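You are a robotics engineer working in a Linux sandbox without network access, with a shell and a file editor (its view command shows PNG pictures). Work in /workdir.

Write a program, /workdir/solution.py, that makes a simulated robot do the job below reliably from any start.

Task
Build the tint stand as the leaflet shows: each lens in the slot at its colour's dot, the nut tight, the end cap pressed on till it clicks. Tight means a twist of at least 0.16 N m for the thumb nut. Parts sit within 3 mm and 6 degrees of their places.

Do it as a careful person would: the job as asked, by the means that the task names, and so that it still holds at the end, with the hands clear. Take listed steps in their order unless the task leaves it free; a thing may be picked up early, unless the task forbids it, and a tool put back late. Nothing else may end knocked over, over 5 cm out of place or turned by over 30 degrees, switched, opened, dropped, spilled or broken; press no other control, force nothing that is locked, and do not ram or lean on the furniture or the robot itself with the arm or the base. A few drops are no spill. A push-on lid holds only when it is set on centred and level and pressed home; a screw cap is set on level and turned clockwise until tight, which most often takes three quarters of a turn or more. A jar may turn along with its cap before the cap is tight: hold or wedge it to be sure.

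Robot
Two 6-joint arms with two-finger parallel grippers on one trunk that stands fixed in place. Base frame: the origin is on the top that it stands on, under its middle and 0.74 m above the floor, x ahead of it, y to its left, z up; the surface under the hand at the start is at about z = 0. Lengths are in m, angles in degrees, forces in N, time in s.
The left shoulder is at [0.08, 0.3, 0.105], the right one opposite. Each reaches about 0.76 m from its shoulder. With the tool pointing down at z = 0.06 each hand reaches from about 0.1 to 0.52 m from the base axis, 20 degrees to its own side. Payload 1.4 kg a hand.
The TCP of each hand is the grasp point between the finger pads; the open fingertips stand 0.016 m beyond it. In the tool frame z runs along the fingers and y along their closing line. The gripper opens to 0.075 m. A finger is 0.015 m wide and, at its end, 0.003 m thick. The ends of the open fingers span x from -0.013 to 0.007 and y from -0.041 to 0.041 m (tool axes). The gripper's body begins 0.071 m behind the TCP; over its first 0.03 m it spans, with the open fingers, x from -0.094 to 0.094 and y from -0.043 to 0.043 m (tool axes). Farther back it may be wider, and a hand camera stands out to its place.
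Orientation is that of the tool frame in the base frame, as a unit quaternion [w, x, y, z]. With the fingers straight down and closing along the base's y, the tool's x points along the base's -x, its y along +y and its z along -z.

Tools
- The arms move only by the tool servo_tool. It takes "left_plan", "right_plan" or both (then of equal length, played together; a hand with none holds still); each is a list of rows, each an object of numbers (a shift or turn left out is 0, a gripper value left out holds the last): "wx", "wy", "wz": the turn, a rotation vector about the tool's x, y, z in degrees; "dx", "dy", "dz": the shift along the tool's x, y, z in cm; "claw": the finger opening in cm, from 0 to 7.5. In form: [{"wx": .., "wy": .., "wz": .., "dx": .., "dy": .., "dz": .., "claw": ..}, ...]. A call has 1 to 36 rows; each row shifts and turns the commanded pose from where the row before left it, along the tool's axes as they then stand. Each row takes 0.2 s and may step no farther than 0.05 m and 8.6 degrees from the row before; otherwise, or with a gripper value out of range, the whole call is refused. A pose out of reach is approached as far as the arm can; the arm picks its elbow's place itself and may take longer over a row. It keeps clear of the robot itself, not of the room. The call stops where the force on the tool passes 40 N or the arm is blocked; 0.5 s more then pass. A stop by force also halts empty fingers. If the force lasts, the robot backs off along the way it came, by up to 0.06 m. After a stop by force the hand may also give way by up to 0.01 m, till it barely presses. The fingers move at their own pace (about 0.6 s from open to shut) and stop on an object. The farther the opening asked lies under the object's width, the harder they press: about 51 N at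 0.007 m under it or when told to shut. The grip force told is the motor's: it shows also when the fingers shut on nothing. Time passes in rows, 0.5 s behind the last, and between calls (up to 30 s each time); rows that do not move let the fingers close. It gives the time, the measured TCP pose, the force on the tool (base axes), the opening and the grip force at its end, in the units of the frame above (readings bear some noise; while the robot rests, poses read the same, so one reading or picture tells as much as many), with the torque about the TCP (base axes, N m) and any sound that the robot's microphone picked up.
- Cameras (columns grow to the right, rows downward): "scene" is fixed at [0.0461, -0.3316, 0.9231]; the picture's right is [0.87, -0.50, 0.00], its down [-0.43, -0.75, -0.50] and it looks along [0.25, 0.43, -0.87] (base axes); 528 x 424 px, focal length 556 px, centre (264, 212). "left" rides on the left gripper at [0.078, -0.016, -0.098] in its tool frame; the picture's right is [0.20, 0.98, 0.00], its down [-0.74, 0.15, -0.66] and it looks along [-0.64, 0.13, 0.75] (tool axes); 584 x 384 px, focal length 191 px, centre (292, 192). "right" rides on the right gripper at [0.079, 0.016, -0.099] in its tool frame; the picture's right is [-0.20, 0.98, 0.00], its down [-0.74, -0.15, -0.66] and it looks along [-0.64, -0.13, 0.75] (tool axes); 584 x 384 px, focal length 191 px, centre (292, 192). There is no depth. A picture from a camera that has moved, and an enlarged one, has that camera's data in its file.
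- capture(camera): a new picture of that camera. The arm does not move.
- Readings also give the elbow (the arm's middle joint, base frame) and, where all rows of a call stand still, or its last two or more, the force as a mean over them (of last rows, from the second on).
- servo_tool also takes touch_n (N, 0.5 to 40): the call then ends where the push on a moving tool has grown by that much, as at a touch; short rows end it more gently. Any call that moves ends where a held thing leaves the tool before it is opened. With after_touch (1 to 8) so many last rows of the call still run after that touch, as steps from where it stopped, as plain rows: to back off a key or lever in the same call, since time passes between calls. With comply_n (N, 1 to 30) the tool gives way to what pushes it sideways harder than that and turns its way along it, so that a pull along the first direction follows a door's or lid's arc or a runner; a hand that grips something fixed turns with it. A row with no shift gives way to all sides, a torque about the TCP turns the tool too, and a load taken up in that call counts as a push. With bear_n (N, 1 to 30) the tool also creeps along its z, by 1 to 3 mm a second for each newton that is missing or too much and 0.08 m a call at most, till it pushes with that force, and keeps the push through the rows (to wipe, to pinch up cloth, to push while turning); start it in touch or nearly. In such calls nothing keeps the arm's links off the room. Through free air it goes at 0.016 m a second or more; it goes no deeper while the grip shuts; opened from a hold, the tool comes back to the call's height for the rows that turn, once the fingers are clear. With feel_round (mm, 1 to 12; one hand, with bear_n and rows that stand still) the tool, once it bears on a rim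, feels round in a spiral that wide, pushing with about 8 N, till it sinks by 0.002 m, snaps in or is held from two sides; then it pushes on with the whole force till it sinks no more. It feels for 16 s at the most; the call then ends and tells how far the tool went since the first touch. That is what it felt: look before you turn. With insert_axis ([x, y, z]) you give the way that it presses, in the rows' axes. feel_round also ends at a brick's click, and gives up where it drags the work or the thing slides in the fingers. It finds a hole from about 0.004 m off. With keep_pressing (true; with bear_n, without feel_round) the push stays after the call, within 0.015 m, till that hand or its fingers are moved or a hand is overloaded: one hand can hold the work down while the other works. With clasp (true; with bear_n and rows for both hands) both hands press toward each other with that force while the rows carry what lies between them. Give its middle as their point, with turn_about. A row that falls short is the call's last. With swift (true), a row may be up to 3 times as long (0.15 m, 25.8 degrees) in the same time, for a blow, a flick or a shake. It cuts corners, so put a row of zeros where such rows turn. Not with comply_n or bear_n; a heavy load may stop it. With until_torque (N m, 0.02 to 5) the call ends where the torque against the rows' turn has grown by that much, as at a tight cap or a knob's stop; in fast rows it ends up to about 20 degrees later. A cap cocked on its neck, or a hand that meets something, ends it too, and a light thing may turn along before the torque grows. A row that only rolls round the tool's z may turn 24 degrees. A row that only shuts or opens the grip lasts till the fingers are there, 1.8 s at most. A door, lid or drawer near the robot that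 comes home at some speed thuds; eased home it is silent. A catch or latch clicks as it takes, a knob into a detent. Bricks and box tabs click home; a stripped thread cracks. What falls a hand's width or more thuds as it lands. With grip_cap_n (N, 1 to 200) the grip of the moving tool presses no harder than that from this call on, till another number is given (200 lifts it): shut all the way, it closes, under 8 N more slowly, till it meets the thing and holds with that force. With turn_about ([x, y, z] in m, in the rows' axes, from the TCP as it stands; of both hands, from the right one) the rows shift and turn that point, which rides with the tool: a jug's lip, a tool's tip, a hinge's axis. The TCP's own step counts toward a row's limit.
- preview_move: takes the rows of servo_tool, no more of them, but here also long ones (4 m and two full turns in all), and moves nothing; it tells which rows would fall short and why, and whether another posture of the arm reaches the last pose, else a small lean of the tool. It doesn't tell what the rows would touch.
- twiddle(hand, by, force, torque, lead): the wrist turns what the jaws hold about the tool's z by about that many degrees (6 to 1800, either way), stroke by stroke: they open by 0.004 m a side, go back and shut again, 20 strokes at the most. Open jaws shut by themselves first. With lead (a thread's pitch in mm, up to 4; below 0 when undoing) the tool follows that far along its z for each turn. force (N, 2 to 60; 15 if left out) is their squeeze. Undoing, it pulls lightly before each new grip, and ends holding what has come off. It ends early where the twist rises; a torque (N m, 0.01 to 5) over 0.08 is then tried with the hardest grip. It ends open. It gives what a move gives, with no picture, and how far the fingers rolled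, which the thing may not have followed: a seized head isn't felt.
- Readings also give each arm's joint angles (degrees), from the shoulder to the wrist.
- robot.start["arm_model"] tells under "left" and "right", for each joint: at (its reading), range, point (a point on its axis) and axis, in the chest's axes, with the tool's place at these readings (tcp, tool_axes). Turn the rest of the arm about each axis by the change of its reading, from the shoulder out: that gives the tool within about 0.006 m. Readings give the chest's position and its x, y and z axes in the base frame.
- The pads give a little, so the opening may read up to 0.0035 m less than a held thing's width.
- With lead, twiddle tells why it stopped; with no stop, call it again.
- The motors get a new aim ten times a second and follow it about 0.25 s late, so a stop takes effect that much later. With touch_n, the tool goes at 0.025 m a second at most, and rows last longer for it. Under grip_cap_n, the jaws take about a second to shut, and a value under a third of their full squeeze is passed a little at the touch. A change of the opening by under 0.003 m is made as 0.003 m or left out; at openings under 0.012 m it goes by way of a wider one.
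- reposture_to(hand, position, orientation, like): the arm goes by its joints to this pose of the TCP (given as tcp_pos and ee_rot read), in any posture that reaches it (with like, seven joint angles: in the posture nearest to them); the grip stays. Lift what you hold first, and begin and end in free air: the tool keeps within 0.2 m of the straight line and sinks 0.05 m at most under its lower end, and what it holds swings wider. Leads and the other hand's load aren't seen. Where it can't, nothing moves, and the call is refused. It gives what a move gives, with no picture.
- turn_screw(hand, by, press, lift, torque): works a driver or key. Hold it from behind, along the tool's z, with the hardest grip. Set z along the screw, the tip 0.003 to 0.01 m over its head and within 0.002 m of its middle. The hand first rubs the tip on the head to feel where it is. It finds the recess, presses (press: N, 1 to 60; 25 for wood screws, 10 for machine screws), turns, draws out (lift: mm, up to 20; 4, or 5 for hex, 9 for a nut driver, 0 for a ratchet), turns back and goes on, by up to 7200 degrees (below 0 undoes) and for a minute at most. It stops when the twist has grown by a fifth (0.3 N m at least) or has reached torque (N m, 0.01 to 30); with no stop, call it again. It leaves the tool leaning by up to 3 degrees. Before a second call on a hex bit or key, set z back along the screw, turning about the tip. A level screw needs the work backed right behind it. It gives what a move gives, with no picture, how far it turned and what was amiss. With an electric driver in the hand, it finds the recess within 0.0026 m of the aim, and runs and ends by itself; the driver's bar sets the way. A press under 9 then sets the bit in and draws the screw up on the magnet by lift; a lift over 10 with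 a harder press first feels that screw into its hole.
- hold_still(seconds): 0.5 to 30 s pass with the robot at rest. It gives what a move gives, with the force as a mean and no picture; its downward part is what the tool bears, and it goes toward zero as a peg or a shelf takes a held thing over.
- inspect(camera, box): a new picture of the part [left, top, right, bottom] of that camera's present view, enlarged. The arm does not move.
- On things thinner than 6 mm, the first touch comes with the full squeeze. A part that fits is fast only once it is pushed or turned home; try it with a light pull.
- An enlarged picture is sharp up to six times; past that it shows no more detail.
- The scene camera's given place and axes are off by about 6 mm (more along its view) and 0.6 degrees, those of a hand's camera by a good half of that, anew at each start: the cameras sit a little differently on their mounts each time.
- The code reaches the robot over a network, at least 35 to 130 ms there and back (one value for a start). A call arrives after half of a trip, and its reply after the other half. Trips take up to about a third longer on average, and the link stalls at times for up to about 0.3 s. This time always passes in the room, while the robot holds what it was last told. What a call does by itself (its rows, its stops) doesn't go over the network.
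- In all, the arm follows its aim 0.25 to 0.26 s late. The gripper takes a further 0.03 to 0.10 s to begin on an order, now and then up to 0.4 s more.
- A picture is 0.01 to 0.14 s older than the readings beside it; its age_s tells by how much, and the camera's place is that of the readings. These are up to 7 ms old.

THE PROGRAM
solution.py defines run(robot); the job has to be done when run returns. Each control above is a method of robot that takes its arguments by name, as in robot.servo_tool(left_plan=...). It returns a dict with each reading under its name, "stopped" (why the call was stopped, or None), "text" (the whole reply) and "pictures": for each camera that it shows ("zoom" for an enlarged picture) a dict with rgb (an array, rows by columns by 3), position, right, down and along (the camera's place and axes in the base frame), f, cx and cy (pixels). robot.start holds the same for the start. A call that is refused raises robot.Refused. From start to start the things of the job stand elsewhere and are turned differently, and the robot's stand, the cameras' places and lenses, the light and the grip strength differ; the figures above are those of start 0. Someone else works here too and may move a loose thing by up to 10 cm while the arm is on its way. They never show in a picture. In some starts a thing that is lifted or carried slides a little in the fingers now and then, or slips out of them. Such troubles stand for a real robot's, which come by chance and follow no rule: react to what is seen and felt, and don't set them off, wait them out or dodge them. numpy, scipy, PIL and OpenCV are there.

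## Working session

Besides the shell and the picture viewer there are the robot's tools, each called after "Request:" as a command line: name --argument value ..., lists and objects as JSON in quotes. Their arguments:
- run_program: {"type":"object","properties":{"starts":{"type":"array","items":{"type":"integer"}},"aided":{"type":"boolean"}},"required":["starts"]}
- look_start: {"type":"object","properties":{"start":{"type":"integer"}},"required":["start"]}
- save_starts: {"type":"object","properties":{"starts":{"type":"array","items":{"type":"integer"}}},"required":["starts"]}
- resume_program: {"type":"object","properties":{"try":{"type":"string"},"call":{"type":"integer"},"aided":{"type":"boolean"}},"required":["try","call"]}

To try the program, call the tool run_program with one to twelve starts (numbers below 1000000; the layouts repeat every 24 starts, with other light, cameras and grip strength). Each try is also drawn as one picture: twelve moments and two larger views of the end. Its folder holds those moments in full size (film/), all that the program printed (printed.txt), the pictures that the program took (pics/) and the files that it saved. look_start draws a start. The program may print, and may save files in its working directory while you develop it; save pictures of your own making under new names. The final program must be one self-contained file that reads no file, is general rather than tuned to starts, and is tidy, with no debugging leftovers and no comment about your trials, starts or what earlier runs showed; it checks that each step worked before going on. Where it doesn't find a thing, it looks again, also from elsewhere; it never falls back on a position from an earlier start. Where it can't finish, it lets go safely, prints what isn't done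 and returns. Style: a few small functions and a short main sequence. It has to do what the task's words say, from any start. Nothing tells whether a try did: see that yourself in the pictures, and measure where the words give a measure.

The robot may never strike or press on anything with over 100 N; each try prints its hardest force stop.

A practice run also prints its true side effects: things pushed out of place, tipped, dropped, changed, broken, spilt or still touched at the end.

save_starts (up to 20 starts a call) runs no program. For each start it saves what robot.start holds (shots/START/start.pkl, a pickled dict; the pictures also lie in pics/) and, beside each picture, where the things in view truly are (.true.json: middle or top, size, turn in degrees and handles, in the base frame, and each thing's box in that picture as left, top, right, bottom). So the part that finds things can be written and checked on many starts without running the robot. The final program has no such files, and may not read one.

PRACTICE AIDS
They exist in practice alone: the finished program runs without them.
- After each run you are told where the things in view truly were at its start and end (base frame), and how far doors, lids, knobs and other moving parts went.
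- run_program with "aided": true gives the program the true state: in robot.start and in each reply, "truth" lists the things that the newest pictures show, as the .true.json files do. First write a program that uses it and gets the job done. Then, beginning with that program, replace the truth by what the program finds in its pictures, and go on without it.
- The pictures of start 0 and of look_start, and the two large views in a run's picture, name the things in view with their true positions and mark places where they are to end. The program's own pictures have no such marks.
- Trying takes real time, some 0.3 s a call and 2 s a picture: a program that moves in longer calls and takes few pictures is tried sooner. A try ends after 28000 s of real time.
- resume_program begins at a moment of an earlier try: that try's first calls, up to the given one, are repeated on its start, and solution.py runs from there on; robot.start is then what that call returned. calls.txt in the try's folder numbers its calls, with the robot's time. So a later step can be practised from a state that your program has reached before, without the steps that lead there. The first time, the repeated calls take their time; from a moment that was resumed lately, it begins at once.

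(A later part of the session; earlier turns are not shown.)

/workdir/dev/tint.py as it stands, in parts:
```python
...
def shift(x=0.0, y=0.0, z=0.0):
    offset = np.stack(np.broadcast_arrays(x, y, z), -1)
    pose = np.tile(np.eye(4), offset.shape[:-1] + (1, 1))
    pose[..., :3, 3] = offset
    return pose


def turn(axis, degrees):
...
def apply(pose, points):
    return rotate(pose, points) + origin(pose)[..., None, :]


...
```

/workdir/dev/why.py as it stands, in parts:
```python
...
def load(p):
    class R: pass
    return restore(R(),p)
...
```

```bash
cd /workdir && cat > /tmp/w.py <<'E'
import sys; sys.path.insert(0,'/workdir/dev')
from dry import *
st=pickle.load(open('/workdir/shots/17/start.pkl','rb'))
print(st['text'][:900])
p=st['pictures']['scene']; R=np.array([p['right'],p['down'],p['along']]); o=np.array(p['position'])
def ground(u,v,z=0):
    r=np.array([(u-p['cx'])/p['f'],(v-p['cy'])/p['f'],1])@R; return o+r*(z-o[2])/r[2]
s=424/560
L=shift(.49,-.065)@turn('z',46)
for n,(u,v,z) in dict(fl=(356,193,0),fr=(516,334,0),backfoot=(590,281,0),edge=(695,358,0),edge2=(316,57,0),tl=(427,45,.268),tr=(627,182,.268),front=(0,192,0),front2=(178,558,0)).items():
    g=ground(u*s,v*s,z); print(n,g,apply(inv(L),g[None]))
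E
python3 /tmp/w.py; ls runs/056_start17/film; head -40 runs/056_start17/calls.txt | cut -c1-150
```

```text
time: 0.0
left_tcp_pos: [0.3009, 0.2415, 0.1334]
left_ee_rot: [0.002, 0.005, 1.0, -0.004]
left_wrist_force: [0.0, -0.1, 0.3]
left_ft_torque: [-0.01, 0.0, -0.01]
left_grip_width: 0.0751
left_finger_force: 0.1
left_joint angles: [11.4, 3.8, 0.0, 98.7, 77.2, 89.6, 10.8]
left_elbow: [0.097, 0.2929, 0.3679]
right_tcp_pos: [0.1571, -0.5373, 0.1309]
right_ee_rot: [-0.006, 0.005, 1.0, 0.001]
right_wrist_force: [0.8, -0.6, 0.3]
right_ft_torque: [0.02, 0.03, 0.05]
right_grip_width: 0.0751
right_finger_force: 0.0
right_joint angles: [-59.0, 1.3, 0.0, 102.0, 77.1, 90.5, -58.4]
right_elbow: [0.073, -0.3219, 0.369]
chest position: [0.0001, -0.0, 0.1051]
chest axes: [[1.0, 0.0, 0.0], [0.0, 1.0, 0.0], [0.0, 0.0, 1.0]]
fl [0.34  0.087 0.   ] [[0.005 0.214 0.   ]]
fr [ 0.643 -0.204  0.   ] [[ 0.006 -0.206  0.   ]]
backfoot [ 0.776 -0.076  0.   ] [[ 0.19  -0.213  0.   ]]
edge [ 0.929 -0.214 -0.   ] [[ 0.198 -0.419 -0.   ]]
edge2 [0.192 0.524 0.   ] [[0.216 0.624 0.   ]]
tl [0.448 0.192 0.268] [[0.155 0.209 0.268]]
tr [ 0.745 -0.106  0.268] [[ 0.148 -0.212  0.268]]
front [-0.357  0.002  0.   ] [[-0.54   0.656  0.   ]]
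front2 [ 0.184 -0.616  0.   ] [[-0.609 -0.163  0.   ]]
00_0s.png
01_7s.png
02_12s.png
03_24s.png
04_30s.png
05_39s.png
06_46s.png
07_51s.png
08_60s.png
09_72s.png
10_81s.png
11_82s.png
1 2.8 s servo_tool
2 7.0 s servo_tool
3 7.7 s servo_tool
4 7.8 s inspect
5 8.9 s servo_tool
6 8.9 s inspect
7 12.0 s servo_tool
8 16.8 s servo_tool
9 17.6 s servo_tool
10 17.6 s inspect
11 19.0 s servo_tool
12 19.1 s inspect
13 20.1 s servo_tool
14 24.4 s servo_tool
15 28.3 s servo_tool
16 29.9 s servo_tool
17 30.7 s servo_tool
18 34.9 s servo_tool
19 39.1 s servo_tool
20 40.6 s servo_tool
21 41.4 s servo_tool
22 45.7 s servo_tool
23 49.7 s servo_tool
24 51.3 s servo_tool
25 52.1 s servo_tool
26 56.2 s servo_tool
27 59.9 s servo_tool
28 61.5 s servo_tool
29 62.3 s servo_tool
30 66.5 s servo_tool
31 70.4 s servo_tool
32 72.0 s servo_tool
33 72.8 s servo_tool
34 76.8 s servo_tool
35 80.6 s servo_tool
36 82.2 s servo_tool
```

View /workdir/runs/056_start17/film.png

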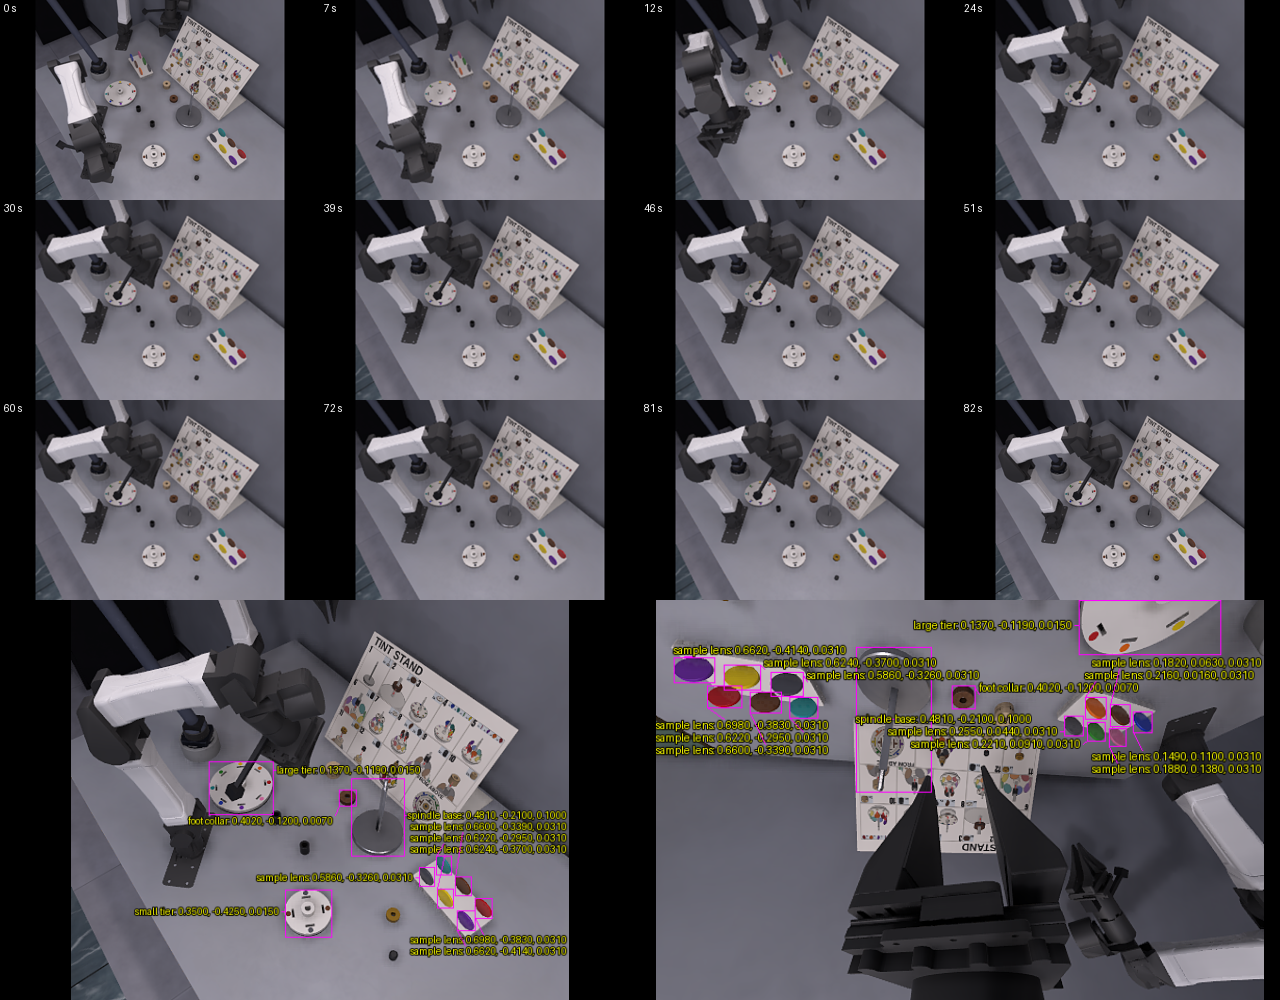

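```bash
cd /workdir && wc -l src/*.py && cat src/a_base.py src/b_arm.py
```

```text
   241 src/a_base.py
   158 src/b_arm.py
   180 src/c_move.py
   226 src/d_see.py
   226 src/e_find.py
   110 src/f_plan.py
   201 src/g_handle.py
   282 src/h_build.py
   179 src/i_fallen.py
   165 src/j_lens.py
   102 src/k_main.py
  2070 total
"""Builds the tint stand as its leaflet shows.

The hand cameras find the parts by fitting their edges. One Kalman filter holds the poses of
all things together with the errors of both arms, so every picture also calibrates the arms.
"""
from contextlib import suppress
from itertools import product

import cv2
import numpy as np
from numpy.linalg import inv, norm
from scipy.optimize import linear_sum_assignment
from scipy.spatial import ConvexHull
from scipy.spatial.transform import Rotation

MM, DEG = 0.001, np.pi / 180


class Trouble(Exception):
    """A step did not work out."""


# ---------------------------------------------------------------- poses (4 x 4, also stacked)

def shift(x=0.0, y=0.0, z=0.0):
    offset = np.stack(np.broadcast_arrays(x, y, z), -1)
    pose = np.tile(np.eye(4), offset.shape[:-1] + (1, 1))
    pose[..., :3, 3] = offset
    return pose


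def turn(axis, degrees):
    i, j = {"x": (1, 2), "y": (2, 0), "z": (0, 1)}[axis]
    angle = np.radians(degrees)
    pose = np.tile(np.eye(4), angle.shape + (1, 1))
    pose[..., i, i] = pose[..., j, j] = np.cos(angle)
    pose[..., j, i], pose[..., i, j] = np.sin(angle), -np.sin(angle)
    return pose


def twist(v):
    """The pose of a shift and a rotation vector."""
    v = np.array(v, float)
    pose = shift(v[..., 0], v[..., 1], v[..., 2])
    turns = Rotation.from_rotvec(v[..., 3:].reshape(-1, 3)).as_matrix()
    pose[..., :3, :3] = turns.reshape(v.shape[:-1] + (3, 3))
    return pose


def untwist(pose):
    turns = Rotation.from_matrix(pose[..., :3, :3].reshape(-1, 3, 3)).as_rotvec()
    return np.concatenate([origin(pose), turns.reshape(pose.shape[:-2] + (3,))], -1)


def origin(pose):
    return pose[..., :3, 3]


def rotate(pose, vectors):
    return vectors @ pose[..., :3, :3].swapaxes(-1, -2)


def apply(pose, points):
    return rotate(pose, points) + origin(pose)[..., None, :]


def bearing(pose):
    return np.arctan2(pose[..., 1, 0], pose[..., 0, 0]) / DEG


def unit(v):
    return v / (norm(v, axis=-1, keepdims=True) + 1e-12)


def spread(across, up, tilt, yaw):
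    """Standard deviations of a pose, from millimetres and degrees."""
    return np.array([across * MM, across * MM, up * MM, tilt * DEG, tilt * DEG, yaw * DEG])


HERE, FLIP = np.eye(4), turn("y", 180)


# ---------------------------------------------------------------- shapes

def circle(radius, x=0.0, y=0.0):
    angle = np.arange(48) * 7.5 * DEG
    return np.c_[x + radius * np.cos(angle), y + radius * np.sin(angle)]


def oblong(x0, x1, y0, y1):
    return np.array([(x0, y0), (x1, y0), (x1, y1), (x0, y1)])


def flatted(radius, flat):
    """A D section, its flat toward x."""
    angle = np.linspace(1, -1, 33) * (np.pi - np.arccos(flat / radius))
    return radius * np.c_[-np.cos(angle), np.sin(angle)]


def level(section, z):
    return np.c_[section, np.full(len(section), z)]


def trace(corners, closed=True):
    """Edge points along a polyline, as rows of place and direction."""
    corners = np.array(corners, float)
    corners = np.r_[corners, corners[:1]] if closed else corners
    steps = np.diff(corners, axis=0)
    ends = np.r_[0, np.cumsum(norm(steps, axis=1))]
    count = int(np.clip(ends[-1] / (2 * MM), 2, 56))
    along = (np.arange(count) + 0.5) * ends[-1] / count
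    i = np.searchsorted(ends, along) - 1
    return np.c_[corners[i] + unit(steps[i]) * (along - ends[i])[:, None], unit(steps[i])]


def moved(pose, edges):
    return np.concatenate([apply(pose, edges[:, :3]), rotate(pose, edges[:, 3:])], -1)


class Solid:
    """The convex hull of some corners."""

    def __init__(self, corners):
        self.corners = np.array(corners)
        self.planes = np.unique(ConvexHull(self.corners).equations.round(7), axis=0)
        self.middle = self.corners.mean(0, keepdims=True)
        self.radius = norm(self.corners - self.middle, axis=1).max()

    def heights(self, points):
        return points @ self.planes[:, :3].T + self.planes[:, 3]

    def gap(self, other, poses):
        """A lower bound of the distance to another solid at these poses in this one's frame."""
        theirs = self.heights(apply(poses, other.corners)).min(-2).max(-1)
        mine = other.heights(apply(inv(poses), self.corners)).min(-2).max(-1)
        return np.maximum(theirs, mine)

    def hides(self, points, eye, grown):
        start, end = self.heights(points) - grown, self.heights(eye) - grown
        cross = start / (start - end + 1e-12)
        enter = np.where(start > end, cross, 0).max(1)
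        leave = np.where(start > end, 1, cross).min(1)
        return (np.maximum(enter, 0) < leave) & (end.max() > 0)


class Prism(Solid):
    """A section drawn out along the z of a pose."""

    def __init__(self, section, low, high, pose=HERE):
        self.section, self.ends, self.pose = section, (low, high), pose
        coarse = section[::3] if len(section) == 48 else section
        super().__init__(apply(pose, np.r_[level(coarse, low), level(coarse, high)]))
        self.rims = [moved(pose, trace(level(section, z))) for z in self.ends]

    def sides(self, eye):
        """The two edges that bound its outline as seen from the eye."""
        eye = apply(inv(self.pose), eye)[0, :2] @ [1, 1j]
        angle = np.angle((self.section @ [1, 1j] - eye) / -eye)
        return [moved(self.pose, trace([[*self.section[i], z] for z in self.ends], False))
                for i in (angle.argmin(), angle.argmax())]


def block(x0, x1, y0, y1, z0, z1):
    return Prism(oblong(x0, x1, y0, y1), z0, z1)


def rod(radius, low, high):
    return Prism(circle(radius), low, high)


def ring(radius, z, x=0.0):
    return trace(level(circle(radius, x), z))


class Shape:
    """Solids and the edges drawn on them; for parts also the grip's height, width and depth, and the way back from it."""

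    def __init__(self, solids, marks=(), grip=0.0, width=0.0, mass=0.0, depth=0.0, back=0.06):
        self.solids, self.marks, self.mass = solids, list(marks), mass
        self.grip, self.width, self.depth, self.back = grip, width, shift(z=depth), shift(z=-back)
        self.corners = np.vstack([solid.corners for solid in solids])
        self.radius = norm(self.corners[:, :2], axis=1).max()
        self.height = max(points[:, 2].max() for points in [self.corners, *marks])
        self.on_side = shift(-self.height / 2, 0, self.radius) @ turn("y", 90)

    def edges(self, eye):
        prisms = [solid for solid in self.solids if isinstance(solid, Prism)]
        return np.vstack(self.marks + [e for p in prisms for e in p.rims + p.sides(eye)])


PLATE, SLOT_DEPTH, SHOULDER, STUD_TOP, LENS_MIDDLE = 0.014, 0.010, 0.168, 0.199, 0.0295
DOTS = {"large tier": ["red", "orange", "yellow", "green", "teal", "blue", "purple", "pink"],
        "small tier": ["grey", "brown", "grey", "brown"]}
SLOT_RADIUS, DOT_BEYOND = {"large tier": 0.06005, "small tier": 0.03105}, 0.00955
CENTRE = shift(z=LENS_MIDDLE)
RACK_PLACES = [shift(x, y, 0.006) for y in (-0.024, 0.024) for x in (-0.058, 0, 0.058)]


def spokes(kind):
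    return turn("z", np.linspace(0, 360, len(DOTS[kind]), endpoint=False))


def tier_shape(kind, radius, mass):
    slot = SLOT_RADIUS[kind]
    marks = np.r_[ring(0.00535, PLATE, slot + DOT_BEYOND),
                  trace(level(oblong(slot - 0.0023, slot + 0.0023, -0.0093, 0.0093), PLATE))]
    hole = trace(level(flatted(0.0063, 0.00355), 0.0299))
    return Shape([rod(radius, 0, PLATE), rod(0.0138, PLATE, 0.0299)],
                 [hole, *moved(spokes(kind), marks)], 0.019, 0.0276, mass)


def stand_shape(flat=None):
    """The shaft counts as round until its flat has been found."""
    shaft = flatted(0.006, flat) if flat else circle(0.006)
    corners = [trace([[*shaft[i], PLATE], [*shaft[i], SHOULDER]], False) for i in (0, -1) if flat]
    return Shape([rod(0.060, 0, 0.0117), Prism(shaft, PLATE, SHOULDER), rod(0.0038, SHOULDER + 2 * MM, 0.1973)],
                 [ring(0.0583, PLATE), ring(0.003, STUD_TOP), *corners], 0.135, 0.0108, 1.3, 0.012)


def leaflet_shape():
    face = [(0, 0.211, 0.003), (0, -0.211, 0.003), (0.124, -0.211, 0.268), (0.124, 0.211, 0.268)]
    return Shape([Solid(face + [(0.2, 0.211, 0), (0.2, -0.211, 0)])],
                 [trace([face[i - 1], face[i]], False)[::2] for i in range(4)])


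LENS = [Prism(circle(0.021), -0.002, 0.002, CENTRE @ turn("x", 90)), block(-0.009, 0.009, -0.002, 0.002, 0, 0.0105)]
SHAPES = {
    "stand": stand_shape(),
    "keyed stand": stand_shape(0.0032),
    "large tier": tier_shape("large tier", 0.078, 0.2),
    "small tier": tier_shape("small tier", 0.048, 0.08),
    "collar": Shape([rod(0.020, 0.0005, 0.0135)], [ring(0.0066, 0.0137)], 0.005, 0.040),
    "spacer": Shape([rod(0.011, 0.0003, 0.0277)], [ring(0.0066, 0.0278)], 0.012, 0.022),
    "drum": Shape([rod(0.019, 0.0005, 0.0255)], [ring(0.0066, 0.0257)], 0.010, 0.038),
    "nut": Shape([rod(0.01406, 0.0042, 0.0153), rod(0.0075, 0, 0.0042)], [ring(0.0049, 0.0153)], 0.008, 0.0282),
    "cap": Shape([rod(0.0085, 0, 0.0127)], [ring(0.0055, 0.0157)], 0.0055, 0.017),
    "lens": Shape(LENS, [], 0.037, 0.004, back=0.035),
    "lens by its rim": Shape(LENS, [], -0.003, 0.042, back=0.035),
    "rack": Shape([block(-0.083, 0.083, -0.0385, 0.0385, 0, PLATE)]),
    "leaflet": leaflet_shape(),
}


# ---------------------------------------------------------------- the arms' build

SIDES = {"left": 1, "right": -1}
LOWEST, HIGHEST = np.array([-148, -88, 20, -88, -88, -118]), np.array([148, 118, 175, 88, 88, 118])
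WRIST_TO_TOOL, TIP = FLIP @ shift(0.044, 0, 0.1662), shift(0.002, 0, 0.0145)
MOUNTS = {1: twist([0.0788, -0.016, -0.0995, -0.5995, -0.4883, 1.3038]),
          -1: twist([0.0788, 0.016, -0.0995, -0.5152, -0.6327, 1.6902])}
FINGER_PROFILE = [(0.0145, -0.004, 0.003), (-0.0135, -0.027, 0.008), (-0.038, -0.052, 0.018), (-0.056, -0.094, 0.024)]
LINKS = [block(-0.04, 0.04, -0.05, 0.05, 0.05, 0.3), block(-0.04, 0.28, -0.045, 0.045, -0.02, 0.1),
         block(-0.04, 0.04, -0.04, 0.04, -0.11, 0.04)]
HAND = [block(-0.096, 0.012, -0.044, 0.044, -0.085, -0.071), block(-0.093, -0.012, -0.032, 0.032, -0.2, -0.085),
        block(-0.012, 0.066, -0.025, 0.025, -0.135, -0.108)]
CAMERA_BODY = block(-0.014, 0.014, -0.014, 0.014, -0.03, 0.002)
TABLE = block(-0.1, 0.9, -0.9, 0.9, -0.05, 0)
MAST = [rod(0.052, 0, 0.05), rod(0.044, 0.05, 0.12), block(-0.4, 0.025, -0.035, 0.035, 0, 0.8)]
FOOT = [block(-0.04, 0.04, -0.105, 0.105, -0.105, -0.097), rod(0.042, -0.105, -0.05), rod(0.066, -0.05, 0.05)]


def finger_solids(sign):
    cuts = [level(oblong(back, 0.0065, 0, sign * thick), z) for z, back, thick in FINGER_PROFILE]
    carriage = block(-0.094, 0.008, -sign * 0.038, sign * 0.024, -0.071, -0.06)
    return [Solid(np.r_[a, b]) for a, b in zip(cuts, cuts[1:])] + [carriage]


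FINGERS = {sign: finger_solids(sign) for sign in (1, -1)}


def fingers_shape(width):
    """The outline of the open fingertips as their own hand's camera sees it."""
    marks = []
    for sign in (1, -1):
        outer = [(0.0065, sign * (width / 2 + thick), z) for z, _, thick in FINGER_PROFILE[:3]]
        inner = [(back, sign * width / 2, z) for z, back, _ in FINGER_PROFILE[:2]]
        marks += [trace(outer, False), trace([(0.0065, sign * width / 2, 0.0145)] + inner, False)]
    return Shape([Solid(np.vstack(marks)[:, :3] - [0.01, 0, 0.002])], marks)


def arm_base(side):
    return shift(0.06, 0.3 * side, 0.105)


def forward(side, q):
    """The frames of upper arm, forearm, wrist and tool at these joint angles."""
    q = np.moveaxis(q, -1, 0)
    upper = arm_base(side) @ turn("z", q[0]) @ shift(0.02) @ turn("y", q[1])
    fore = upper @ shift(z=0.264) @ turn("y", q[2] - 90)
    wrist = fore @ shift(0.245, 0, 0.06) @ turn("y", q[3] - 90)
    return upper, fore, wrist, wrist @ shift(z=-0.074) @ turn("x", q[4]) @ turn("z", q[5]) @ WRIST_TO_TOOL


def inverse(side, tool):
    wrist = inv(arm_base(side)) @ tool @ inv(WRIST_TO_TOOL)
    x, y, z = np.moveaxis(origin(wrist), -1, 0)
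    pan = np.arctan2(y, x)
    m = turn("z", -pan / DEG) @ wrist
    pitch = np.arctan2(m[..., 0, 2], m[..., 2, 2])
    out, up = np.hypot(x, y) - 0.02 + 0.074 * np.sin(pitch), z + 0.074 * np.cos(pitch)
    a, b = 0.264, np.hypot(0.245, 0.06)
    bend = np.arccos(np.clip((out ** 2 + up ** 2 - a * a - b * b) / (2 * a * b), -1, 1))
    shoulder = np.arctan2(out, up) - np.arctan2(b * np.sin(bend), a + b * np.cos(bend))
    elbow = bend + np.arctan2(0.06, 0.245)
    return np.stack([pan, shoulder, elbow, pitch + np.pi - shoulder - elbow, np.arcsin(np.clip(-m[..., 1, 2], -1, 1)),
                     np.arctan2(m[..., 1, 0], m[..., 1, 1])], -1) / DEG


def weight_torques(side, q, load):
    """What the links and a load put on the three pitch joints, in N m."""
    upper, fore, wrist, tool = forward(side, q)
    pivots = [origin(frame) for frame in (upper, fore, wrist)]
    masses = [(1.4, (pivots[0] + pivots[1]) / 2, 0), (1.0, (pivots[1] + pivots[2]) / 2, 1), (0.45, pivots[2], 2),
              (0.4, origin(wrist @ shift(z=-0.074)), 2), (0.7, origin(tool @ shift(-0.04, 0, -0.085)), 2), (load, origin(tool), 2)]
    torques = np.zeros(np.shape(q))
    for j, pivot in enumerate(pivots):
        moment = sum(np.cross(place - pivot, [0, 0, -9.81 * mass]) for mass, place, link in masses if link >= j)
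        torques[..., j + 1] = (moment * upper[..., :3, 1]).sum(-1)
    return torques


# ---------------------------------------------------------------- what is believed

class Belief:
    """A Gaussian over the arms' errors and the things' poses."""

    def __init__(self):
        self.mean, self.cov = np.zeros(0), np.zeros((0, 0))

    def grow(self, sigma, mean=0.0):
        start = len(self.mean)
        self.mean = np.r_[self.mean, np.broadcast_to(mean, len(sigma))]
        self.cov = np.pad(self.cov, (0, len(sigma)))
        self.loosen(slice(start, None), sigma)
        return slice(start, len(self.mean))

    def saved(self):
        return self.mean.copy(), self.cov.copy()

    def loosen(self, slot, sigma, keep=1.0):
        self.mean[slot] *= keep
        self.cov[slot] *= keep
        self.cov[:, slot] *= keep
        self.cov[slot, slot] += np.diag(np.square(sigma))

    @staticmethod
    def linearise(pose_of, x):
        """A pose that depends on the state, and the derivative of its twist."""
        pose = pose_of(x)
        return pose, untwist(inv(pose) @ pose_of(x + 1e-6 * np.eye(len(x)))).T / 1e-6

    def put(self, thing, parent, place, sigma):
        """Sets a thing at a place in its parent's frame; the place may depend on the state."""
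        change = np.eye(len(self.mean))
        if callable(place):
            place, change[thing.slot] = self.linearise(place, self.mean)
        else:
            change[thing.slot] = 0
        self.cov = change @ self.cov @ change.T
        self.mean[thing.slot] = 0
        self.loosen(thing.slot, sigma)
        thing.parent, thing.place = parent, place


class Thing:
    """A part; place is None while it has not been found."""

    def __init__(self, belief, kind):
        self.belief, self.kind, self.shape = belief, kind, SHAPES.get(kind)
        self.slot = belief.grow(np.zeros(6))
        self.parent = self.place = self.colour = self.lost_at = self.home = None
        self.tint = np.zeros(3)

    def pose(self, x=None):
        x = self.belief.mean if x is None else x
        own = self.place @ twist(x[..., self.slot])
        return own if self.parent is None else self.parent.pose(x) @ own

    def seat(self):
        """Its pose, but without the play that it has in a slot."""
        return self.parent.pose() @ self.place if isinstance(self.parent, Thing) else self.pose()

    def lose(self):
        self.lost_at = origin(self.pose())
        self.parent, self.place, self.shape = None, None, SHAPES[self.kind]

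    def known(self):
        return self.place is not None and (not isinstance(self.parent, Thing) or self.parent.known())

    def root(self):
        """The arm that carries it, or the thing on the table that it belongs to."""
        return self.parent.root() if isinstance(self.parent, Thing) else self.parent or self

    def solids(self, x=None):
        pose = self.pose(x)
        return [(solid, pose) for solid in self.shape.solids]

    def __str__(self):
        return f"{self.colour} {self.kind}" if self.colour else self.kind
```

```bash
cd /workdir && cat src/c_move.py src/d_see.py
```

```text
# ---------------------------------------------------------------- one arm

STICTION = np.array([0.05, 0.15, 0.15, 0.45, 0.42, 0.45])
WOBBLE = spread(0.9, 0.9, 0.22, 0.22)
ROW_KEYS, ROW_UNITS = ("dx", "dy", "dz", "wx", "wy", "wz"), np.repeat([100, 1 / DEG], 3)
STRIDE, SWING = 0.04, 7 * DEG


def eased(count):
    share = np.linspace(0, 1, int(1.5 * count) + 3)[1:, None]
    return share * share * (3 - 2 * share)


def glide(side, start, end):
    """Rows of joint angles that go evenly from one posture to another."""
    tools = forward(side, np.linspace(start, end, 11))[-1]
    steps = norm(untwist(inv(tools[:-1]) @ tools[1:]).reshape(-1, 2, 3), axis=2)
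    return start + (end - start) * eased(10 * (steps / [STRIDE, SWING]).max())


def straight(start, end, stride):
    """Rows of poses that go straight from one pose to another."""
    step = untwist(inv(start) @ end)
    return start @ twist(step * eased(max(norm(step[:3]) / stride, norm(step[3:]) / SWING)))


class Arm:
    """Moves one arm by its joint readings q, and knows where those truly put it."""

    def __init__(self, robot, belief, name):
        self.robot, self.belief, self.name, self.side = robot, belief, name, SIDES[name]
        self.offsets = belief.grow([1.4, 1.4, 1.9, 1.9, 1.5, 1.5])
        self.sag = belief.grow([0, 0.03, 0.1, 0.2, 0, 0], [0, 0.03, 0.38, 0.72, 0, 0])
        self.seating = belief.grow(spread(4.5, 0.7, 0.02, 0))
        self.mount = belief.grow(spread(3.5, 3.5, 0.35, 0.35))
        self.wobble = belief.grow(WOBBLE)
        self.held = self.held_width = self.table = self.q = None
        self.way_back = []
        self.read(robot.start)
        self.restart()

    def restart(self):
        """The commanded pose is the measured one now."""
        self.sent, self.aim = forward(self.side, self.q)[-1], self.q
        self.bias, self.heading = np.zeros(6), np.zeros(6)

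    def read(self, reply):
        w, x, y, z = reply[self.name + "_ee_rot"]
        tool = twist([*reply[self.name + "_tcp_pos"], *Rotation.from_quat([x, y, z, w]).as_rotvec()])
        q = inverse(self.side, tool)
        if self.q is not None:
            keep = np.exp(-norm(q - self.q) / 50)
            self.belief.loosen(self.wobble, WOBBLE * np.sqrt(1 - keep ** 2), keep)
        self.q, self.width, self.reply = q, reply[self.name + "_grip_width"], reply

    def joint_error(self, q, x):
        load = 0.35 * self.held.shape.mass if self.held else 0
        return x[..., self.offsets] + x[..., self.sag] * weight_torques(self.side, q, load)

    def frames(self, q, x=None):
        x = self.belief.mean if x is None else x
        seating = twist(x[..., self.seating])
        *links, tool = [seating @ frame for frame in forward(self.side, q + self.joint_error(q, x))]
        return *links, tool @ twist(x[..., self.wobble])

    def pose(self, x=None):
        return self.frames(self.q, x)[-1]

    def camera(self, x=None):
        x = self.belief.mean if x is None else x
        return self.pose(x) @ MOUNTS[self.side] @ twist(x[..., self.mount])

    def calibrated(self):
        """Whether the tool's tilt is known to a degree."""
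        jac = self.belief.linearise(self.pose, self.belief.mean)[1][3:]
        return np.linalg.eigvalsh(jac @ self.belief.cov @ jac.T)[1] < DEG ** 2

    def exact_reading(self, tool):
        """The joint readings at which the tool truly has this pose."""
        x = self.belief.mean
        true = inverse(self.side, inv(twist(x[self.seating])) @ tool @ inv(twist(x[self.wobble])))
        return true - self.joint_error(true - self.joint_error(true, x), x)

    def leeway(self, q):
        """Degrees left to each joint's limits, which hold for its reading and for its true angle."""
        true = q + self.joint_error(q, self.belief.mean)
        return np.minimum(np.minimum(q, true) - LOWEST, HIGHEST - np.maximum(q, true))

    def reading(self, tool):
        """The same, but the tool leans outward about its tips where the wrist cannot bend far enough."""
        for _ in range(8):
            q = self.exact_reading(tool)
            tips = shift(*np.moveaxis(origin(tool @ TIP), -1, 0)) @ turn("z", q[..., 0])
            tool = tips @ turn("y", 0.45 * np.minimum(self.leeway(q)[..., 3] - 2.5, 0) * (q[..., 3] > 0)) @ inv(tips) @ tool
        return q

    def solids(self, q, width, x=None):
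        *links, tool = self.frames(q, x)
        fingers = [(solid, tool @ shift(y=sign * width / 2)) for sign in FINGERS for solid in FINGERS[sign]]
        return [*zip(LINKS, links), *fingers, *[(solid, tool) for solid in HAND], (CAMERA_BODY, tool @ MOUNTS[self.side])]

    def picture(self, box=None):
        if box is None:
            return Picture(self, self.robot.capture(camera=self.name)["pictures"][self.name])
        return Picture(self, self.robot.inspect(camera=self.name, box=[float(v) for v in box])["pictures"]["zoom"])

    def row(self, q):
        """The servo row that brings the readings to q, making up for the joints' friction."""
        self.heading = np.clip(self.heading + (q - self.aim) / 0.1, -1, 1)
        command = forward(self.side, np.clip(q + self.bias + STICTION * self.heading, LOWEST, HIGHEST))[-1]
        step = untwist(inv(self.sent) @ command) * ROW_UNITS
        self.sent, self.aim = command, q
        return dict(zip(ROW_KEYS, step.tolist()))

    def servo(self, rows, **options):
        self.read(self.robot.servo_tool(**{self.name + "_plan": rows}, **options))

    def play(self, path, rest=3, **options):
        """Runs through rows of joint readings; tells whether one of the options ended that early."""
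        path = np.vstack([path] + [path[-1]] * rest)
        for first in range(0, len(path), 36):
            before = self.sent, self.aim
            try:
                self.servo([self.row(q) for q in path[first:first + 36]], **options)
            except self.robot.Refused as refusal:
                self.sent, self.aim = before
                raise Trouble(refusal) from None
            stopped = self.reply["stopped"]
            if stopped or "out of reach" in self.reply["text"]:
                note("stop", self.reply["text"])
                self.restart()
                if not options or not stopped or "limit" in stopped:
                    raise Trouble(f"the {self.name} arm was stopped: {stopped or 'out of reach'}")
                return True
        return False

    def rebase(self):
        """Takes the lag that is left in free air for the joints' bias."""
        self.bias, self.aim = self.bias + self.aim - self.q, self.q

    def push(self, *tools, stride=0.006):
        """Goes straight through these true poses, whatever it touches; gives how far short it ends."""
        tools = [self.frames(self.aim)[-1], *tools]
        self.play(self.reading(np.vstack([straight(a, b, stride) for a, b in zip(tools, tools[1:])])))
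        return origin(tools[-1]) - origin(self.pose())

    def reach(self, tool, stride=0.02, within=1 * MM):
        """Goes straight to a true pose in free air."""
        for _ in range(4):
            short = self.push(tool, stride=stride)
            self.rebase()
            if norm(short) < within:
                break

    def step(self, before=HERE, after=HERE):
        """Moves the commanded pose by a step given in the world's frame (before) or the tool's (after)."""
        return self.push(before @ self.frames(self.aim)[-1] @ after, stride=0.01)

    def feel_down(self, force, seek):
        """Presses straight down, seeking a hole within so many millimetres, until the hand sinks no more.

        Tells whether something clicked."""
        self.servo([{}] * 3, bear_n=force, feel_round=seek, insert_axis=(-self.pose()[2, :3]).tolist())
        self.restart()
        heard = self.reply["text"].partition("heard:")[2].split("\n")[0]
        return "snap" in heard or "click" in heard

    def grip(self, width):
        """Sets the opening, unless the hand holds something."""
        if not self.held:
            self.servo([{"claw": 100 * width}], grip_cap_n=200)

    def empty(self):
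        return not self.held or self.width < max(self.held_width - 0.004, 0.0016)

    def tool_for(self, pose):
        """The tool's pose that brings the held thing to this pose."""
        return pose @ inv(self.held.pose()) @ self.pose()


# ---------------------------------------------------------------- pictures

FRAME, FOCAL = np.array([584, 384]), 190.8
SEATED, IN_HAND = spread(0.25, 0.1, 0.7, 0.7), spread(1.2, 1.2, 1.5, 1.5)
NUDGED, SPUN = spread(1.5, 0, 0, 0.2), spread(0, 0, 0, 1.5)
FIT_FLOOR, SURE = np.diag(spread(0.15, 0.15, 0.12, 0.12) ** 2), 0.65


def sample(image, pixels):
    flat = pixels.reshape(-1, 2).astype(np.float32)
    padded = np.pad(flat, ((0, 1024 - len(flat) % 1024), (0, 0))).reshape(-1, 1024, 2)
    values = cv2.remap(image, padded, None, cv2.INTER_LINEAR, borderMode=cv2.BORDER_REPLICATE)
    return values.reshape(-1, image.shape[2])[:len(flat)].reshape(pixels.shape[:-1] + (-1,))


def zoom_box(points, margin):
    """The part of a hand camera's view that holds these points (camera frame), or None."""
    points = points[points[:, 2] > 0.02]
    pixels = points[:, :2] / points[:, 2:] * FOCAL + FRAME / 2
    if not ((pixels > 0) & (pixels < FRAME)).all(1).any():
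        return None
    room = margin * FOCAL / points[:, 2:]
    low, high = np.maximum((pixels - room).min(0), 0), np.minimum((pixels + room).max(0), FRAME)
    half = FRAME / 2 * np.clip(((high - low) / FRAME).max(), 1 / 6, 0.99)
    middle = np.clip((low + high) / 2, half + 0.1, FRAME - half - 0.1)
    return np.r_[middle - half, middle + half]


class Picture:
    """A hand camera's picture; it is valid until that arm moves."""

    def __init__(self, arm, data):
        self.arm, self.f, self.centre = arm, data["f"], np.array([data["cx"], data["cy"]]) - 0.5
        self.rgb, self.size = data["rgb"], np.array(data["rgb"].shape[1::-1])
        self.smooth = cv2.GaussianBlur(self.rgb.astype(np.float32), (0, 0), 0.9)
        self.tones = np.log(self.smooth + 12)
        dy, dx = np.gradient(self.smooth, axis=(0, 1))
        power = (dx * dx + dy * dy).sum(2)
        noise = max(9 * np.median(power), 3)
        self.grain = np.dstack([(dx * dx - dy * dy).sum(2), 2 * (dx * dy).sum(2)]) / (power + noise)[..., None]

    def pixels(self, points):
        return points[..., :2] / np.maximum(points[..., 2:], 0.01) * self.f + self.centre

    def rays(self, pixels):
        return np.c_[(pixels - self.centre) / self.f, np.ones(len(pixels))]

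    def inside(self, pixels):
        return ((pixels > 3) & (pixels < self.size - 4)).all(-1)

    def project(self, edges):
        """Pixels and normals of edge points given in the camera's frame."""
        pixels = self.pixels(edges[..., :3])
        along = unit(self.pixels(edges[..., :3] + 1e-5 * edges[..., 3:]) - pixels)
        return pixels, along[..., ::-1] * [1, -1]

    def support(self, edges, blur):
        """How well each edge point agrees with the picture's edges, from -1 to 1."""
        pixels, n = self.project(edges)
        grain = sample(cv2.GaussianBlur(self.grain, (0, 0), blur), pixels) * max(1, 0.55 * blur)
        agreement = grain[..., 0] * (n[..., 0] ** 2 - n[..., 1] ** 2) + grain[..., 1] * 2 * n[..., 0] * n[..., 1]
        return np.tanh(1.5 * agreement) * self.inside(pixels)

    def nearest_edges(self, pixels, normals, reach):
        """The distance along each normal to the likeliest edge, and how clear that edge is."""
        steps = np.arange(-int(2 * reach) - 3, int(2 * reach) + 4) / 2
        line = pixels[:, None] + steps[:, None] * normals[:, None]
        profile = sum(sample(self.smooth, line + k * normals[:, None, ::-1] * [1, -1]) for k in (-1.5, 0, 1.5)) / 3
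        slope, steps = norm(profile[:, 2:] - profile[:, :-2], axis=2), steps[2:-2]
        before, peak, after = slope[:, :-2], slope[:, 1:-1], slope[:, 2:]
        grain = sample(self.grain, line[:, 2:-2])
        nx, ny = normals.T[..., None]
        clear = np.maximum(grain[..., 0] * (nx * nx - ny * ny) + grain[..., 1] * 2 * nx * ny, 0)
        clear *= (peak >= before) & (peak > after)
        best = (np.arange(len(pixels)), (clear * peak ** 0.25 * np.exp(-(steps / reach) ** 2)).argmax(1))
        nudge = 0.25 * (before - after)[best] / np.minimum((before - 2 * peak + after)[best], -1e-6)
        return steps[best[1]] + np.clip(nudge, -0.3, 0.3), clear[best]

    def tone(self, points):
        """The median log colour at these points of the world."""
        return np.median(sample(self.tones, self.pixels(apply(inv(self.arm.camera()), points))), axis=-2)


class Scene:
    """The arms, the things and what the pictures tell about them."""

    def __init__(self, robot):
        self.belief, self.random, self.troubles = Belief(), np.random.default_rng(0), 0
        self.arms = [Arm(robot, self.belief, name) for name in SIDES]
        kinds = ["large tier", "small tier", "rack", "rack", "stand", "leaflet", "collar", "spacer", "spacer", "drum", "nut", "cap"]
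        self.things = [Thing(self.belief, kind) for kind in kinds + ["lens"] * 12]
        self.stand = self.all("stand")[0]
        for k, lens in enumerate(self.all("lens")):
            self.belief.put(lens, self.all("rack")[k // 6], RACK_PLACES[k % 6], SEATED)

    def all(self, *kinds):
        return [thing for thing in self.things if thing.kind in kinds]

    def found(self):
        return [thing for thing in self.things if thing.known()]

    def children(self, parent):
        return [thing for thing in self.things if thing.parent is parent]

    def other(self, arm):
        return self.arms[arm is self.arms[0]]

    def nearest_arm(self, point):
        return self.arms[bool(point[1] < 0)]

    def fixtures(self):
        return [(solid, HERE) for solid in MAST] + [(solid, arm_base(side)) for side in SIDES.values() for solid in FOOT]

    def in_sight(self, picture, points, x, own=None):
        """Which points of the world the picture shows."""
        camera = picture.arm.camera(x)
        seen = picture.inside(picture.pixels(apply(inv(camera), points)))
        covers = [(s, pose, -0.3 * MM if thing is own else 0.6 * MM) for thing in self.found() for s, pose in thing.solids(x)]
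        if own is None or own.kind != "fingers":
            covers += [(s, pose, 1.2 * MM) for arm in self.arms for s, pose in arm.solids(arm.q, arm.width, x)]
        for solid, pose, grown in covers + [(s, pose, 0) for s, pose in self.fixtures()]:
            local = apply(inv(pose), np.r_[points[seen], origin(camera)[None]])
            seen[seen] = ~solid.hides(local[:-1], local[-1:], grown)
        return seen

    def visible_edges(self, picture, thing, x):
        pose = thing.pose(x)
        edges = thing.shape.edges(origin(inv(pose) @ picture.arm.camera(x))[None])
        edges = [edges[self.in_sight(picture, apply(pose, edges[:, :3]), x, thing)]]
        for child in self.children(thing) if thing.kind in ("rack", "stand") else []:
            if child.kind not in DOTS:
                own = self.visible_edges(picture, child, x)[::3 if child.kind == "lens" else 1]
                edges.append(moved(inv(pose) @ child.pose(x), own))
        return np.vstack(edges)

    def search(self, picture, edges, pose, cov):
        """Tries poses drawn from the belief; gives the best one's twist and how fine the search got."""
        edges = edges[::len(edges) // 70 + 1]
        values, vectors = np.linalg.eigh(cov)
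        root = vectors * np.sqrt(np.maximum(values, 0))
        pixels = picture.pixels(apply(pose @ twist(np.r_[np.zeros((1, 6)), root.T]), edges[:, :3]))
        scatter = np.sqrt(np.square(pixels[1:] - pixels[0]).sum((0, 2)).mean())
        blur = min(scatter / 7, norm(pixels[0].std(0)) / 5)
        best, scale = np.zeros((1, 6)), 1.4
        while scatter * scale > 3:
            draws = np.r_[best, np.repeat(best, 1600 // len(best), 0) + scale * self.random.normal(size=(1600, 6))]
            score = picture.support(moved(pose @ twist(draws @ root.T), edges), max(blur, 1)).mean(1)
            best = draws[np.argsort(0.003 * np.square(draws).sum(1) - score)[:16]]
            scale, blur = scale * 0.55, blur * 0.7
        return root @ best[0], np.clip(scatter / 3, 3, 8)

    def fit(self, picture, thing, slack=0):
        """Fits a thing's edges to a picture: the share that matched (None if too few show), mean and covariance.

        With slack, the believed place only serves to start from."""
        prior, cov = self.belief.saved()
        relative = lambda state: inv(picture.arm.camera(state)) @ thing.pose(state)
        edges = self.visible_edges(picture, thing, prior)
        if len(edges) < 12:
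            return None, prior, cov
        pose, jac = self.belief.linearise(relative, prior)
        start, reach = self.search(picture, edges, pose, jac @ cov @ jac.T)
        x = prior + cov @ jac.T @ np.linalg.solve(jac @ cov @ jac.T + 1e-6 * FIT_FLOOR, start)
        cov[thing.slot, thing.slot] += np.diag(spread(slack, 0, 0, 0) ** 2)
        for step, reach in enumerate(np.geomspace(reach, 2, 6)):
            pose, jac = self.belief.linearise(relative, x)
            edges = self.visible_edges(picture, thing, x) if step % 3 == 0 else edges
            if len(edges) < 12:
                return None, prior, cov
            info, pull, quality = edge_evidence(picture, edges, pose, reach, thing.shape.radius)
            gain = cov @ jac.T @ inv(np.eye(6) + info @ jac @ cov @ jac.T)
            x = prior + gain @ (pull + info @ jac @ (x - prior))
        cov = cov - gain @ info @ jac @ cov
        return quality, x, (cov + cov.T) / 2

    def observe(self, picture, thing, needed=0.45, slack=0):
        """Takes a fit over if it is good; None if the thing hardly shows."""
        quality, mean, cov = self.fit(picture, thing, slack)
        if quality is not None and quality > needed:
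            self.belief.mean, self.belief.cov = mean, cov
        return quality if quality is None else quality > needed

    def track(self, picture, thing):
        """Like observe, but allows for a thing that has slid a little and an arm that has flexed; gives a good fit's quality."""
        before, fits = self.belief.saved(), []
        for doubt in 0, 1, 3.5:
            if thing.parent is self.stand:
                self.belief.loosen(self.stand.slot, doubt * NUDGED)
            if thing.parent is None:
                self.belief.loosen(thing.slot, doubt * (NUDGED + SPUN * (thing is not self.stand)))
            else:
                self.belief.loosen(thing.slot, doubt * (SPUN if thing.parent is self.stand else IN_HAND))
            self.belief.loosen(picture.arm.wobble, min(doubt, 1) * WOBBLE)
            quality, mean, cov = self.fit(picture, thing)
            self.belief.mean, self.belief.cov = before[0].copy(), before[1].copy()
            if quality is None:
                break
            fits.append((quality - 0.07 * len(fits), mean, cov))
            if fits[-1][0] > 0.7:
                break
        if not fits:
            return None
        quality, mean, cov = max(fits, key=lambda fit: fit[0])
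        if quality <= 0.45:
            return False
        self.belief.mean, self.belief.cov = mean, cov
        return quality

    def zoom(self, arm, points, margin=0.012):
        return arm.picture(zoom_box(apply(inv(arm.camera()), points), margin))


def edge_evidence(picture, edges, pose, reach, size):
    """What the nearest edges say about a twist of the pose, in information form, and the share that matched."""
    pixels, normals = picture.project(moved(pose, edges))
    slopes = ((picture.pixels(apply(pose @ twist(1e-6 * np.eye(6)), edges[:, :3])) - pixels) * normals).sum(2).T / 1e-6
    miss, clear = picture.nearest_edges(pixels, normals, reach)
    coarse = 0.2 * MM * picture.f / np.median(apply(pose, edges[:, :3])[:, 2])
    sigma = np.hypot(reach / 3, coarse)
    weight = clear / (1 + (miss / sigma) ** 2) / sigma ** 2 / 2
    info, pull = (slopes.T * weight) @ slopes, (slopes.T * weight) @ miss
    depth = np.r_[origin(inv(pose)) * (3 * MM / size) ** 2, 0, 0, 0]
    soften = inv(np.eye(6) + info @ (FIT_FLOOR + np.outer(depth, depth)))
    return soften @ info, soften @ pull, np.mean(np.minimum(1.5 * clear, 1) * (abs(miss) < 1.2 + 1.5 * coarse))
```

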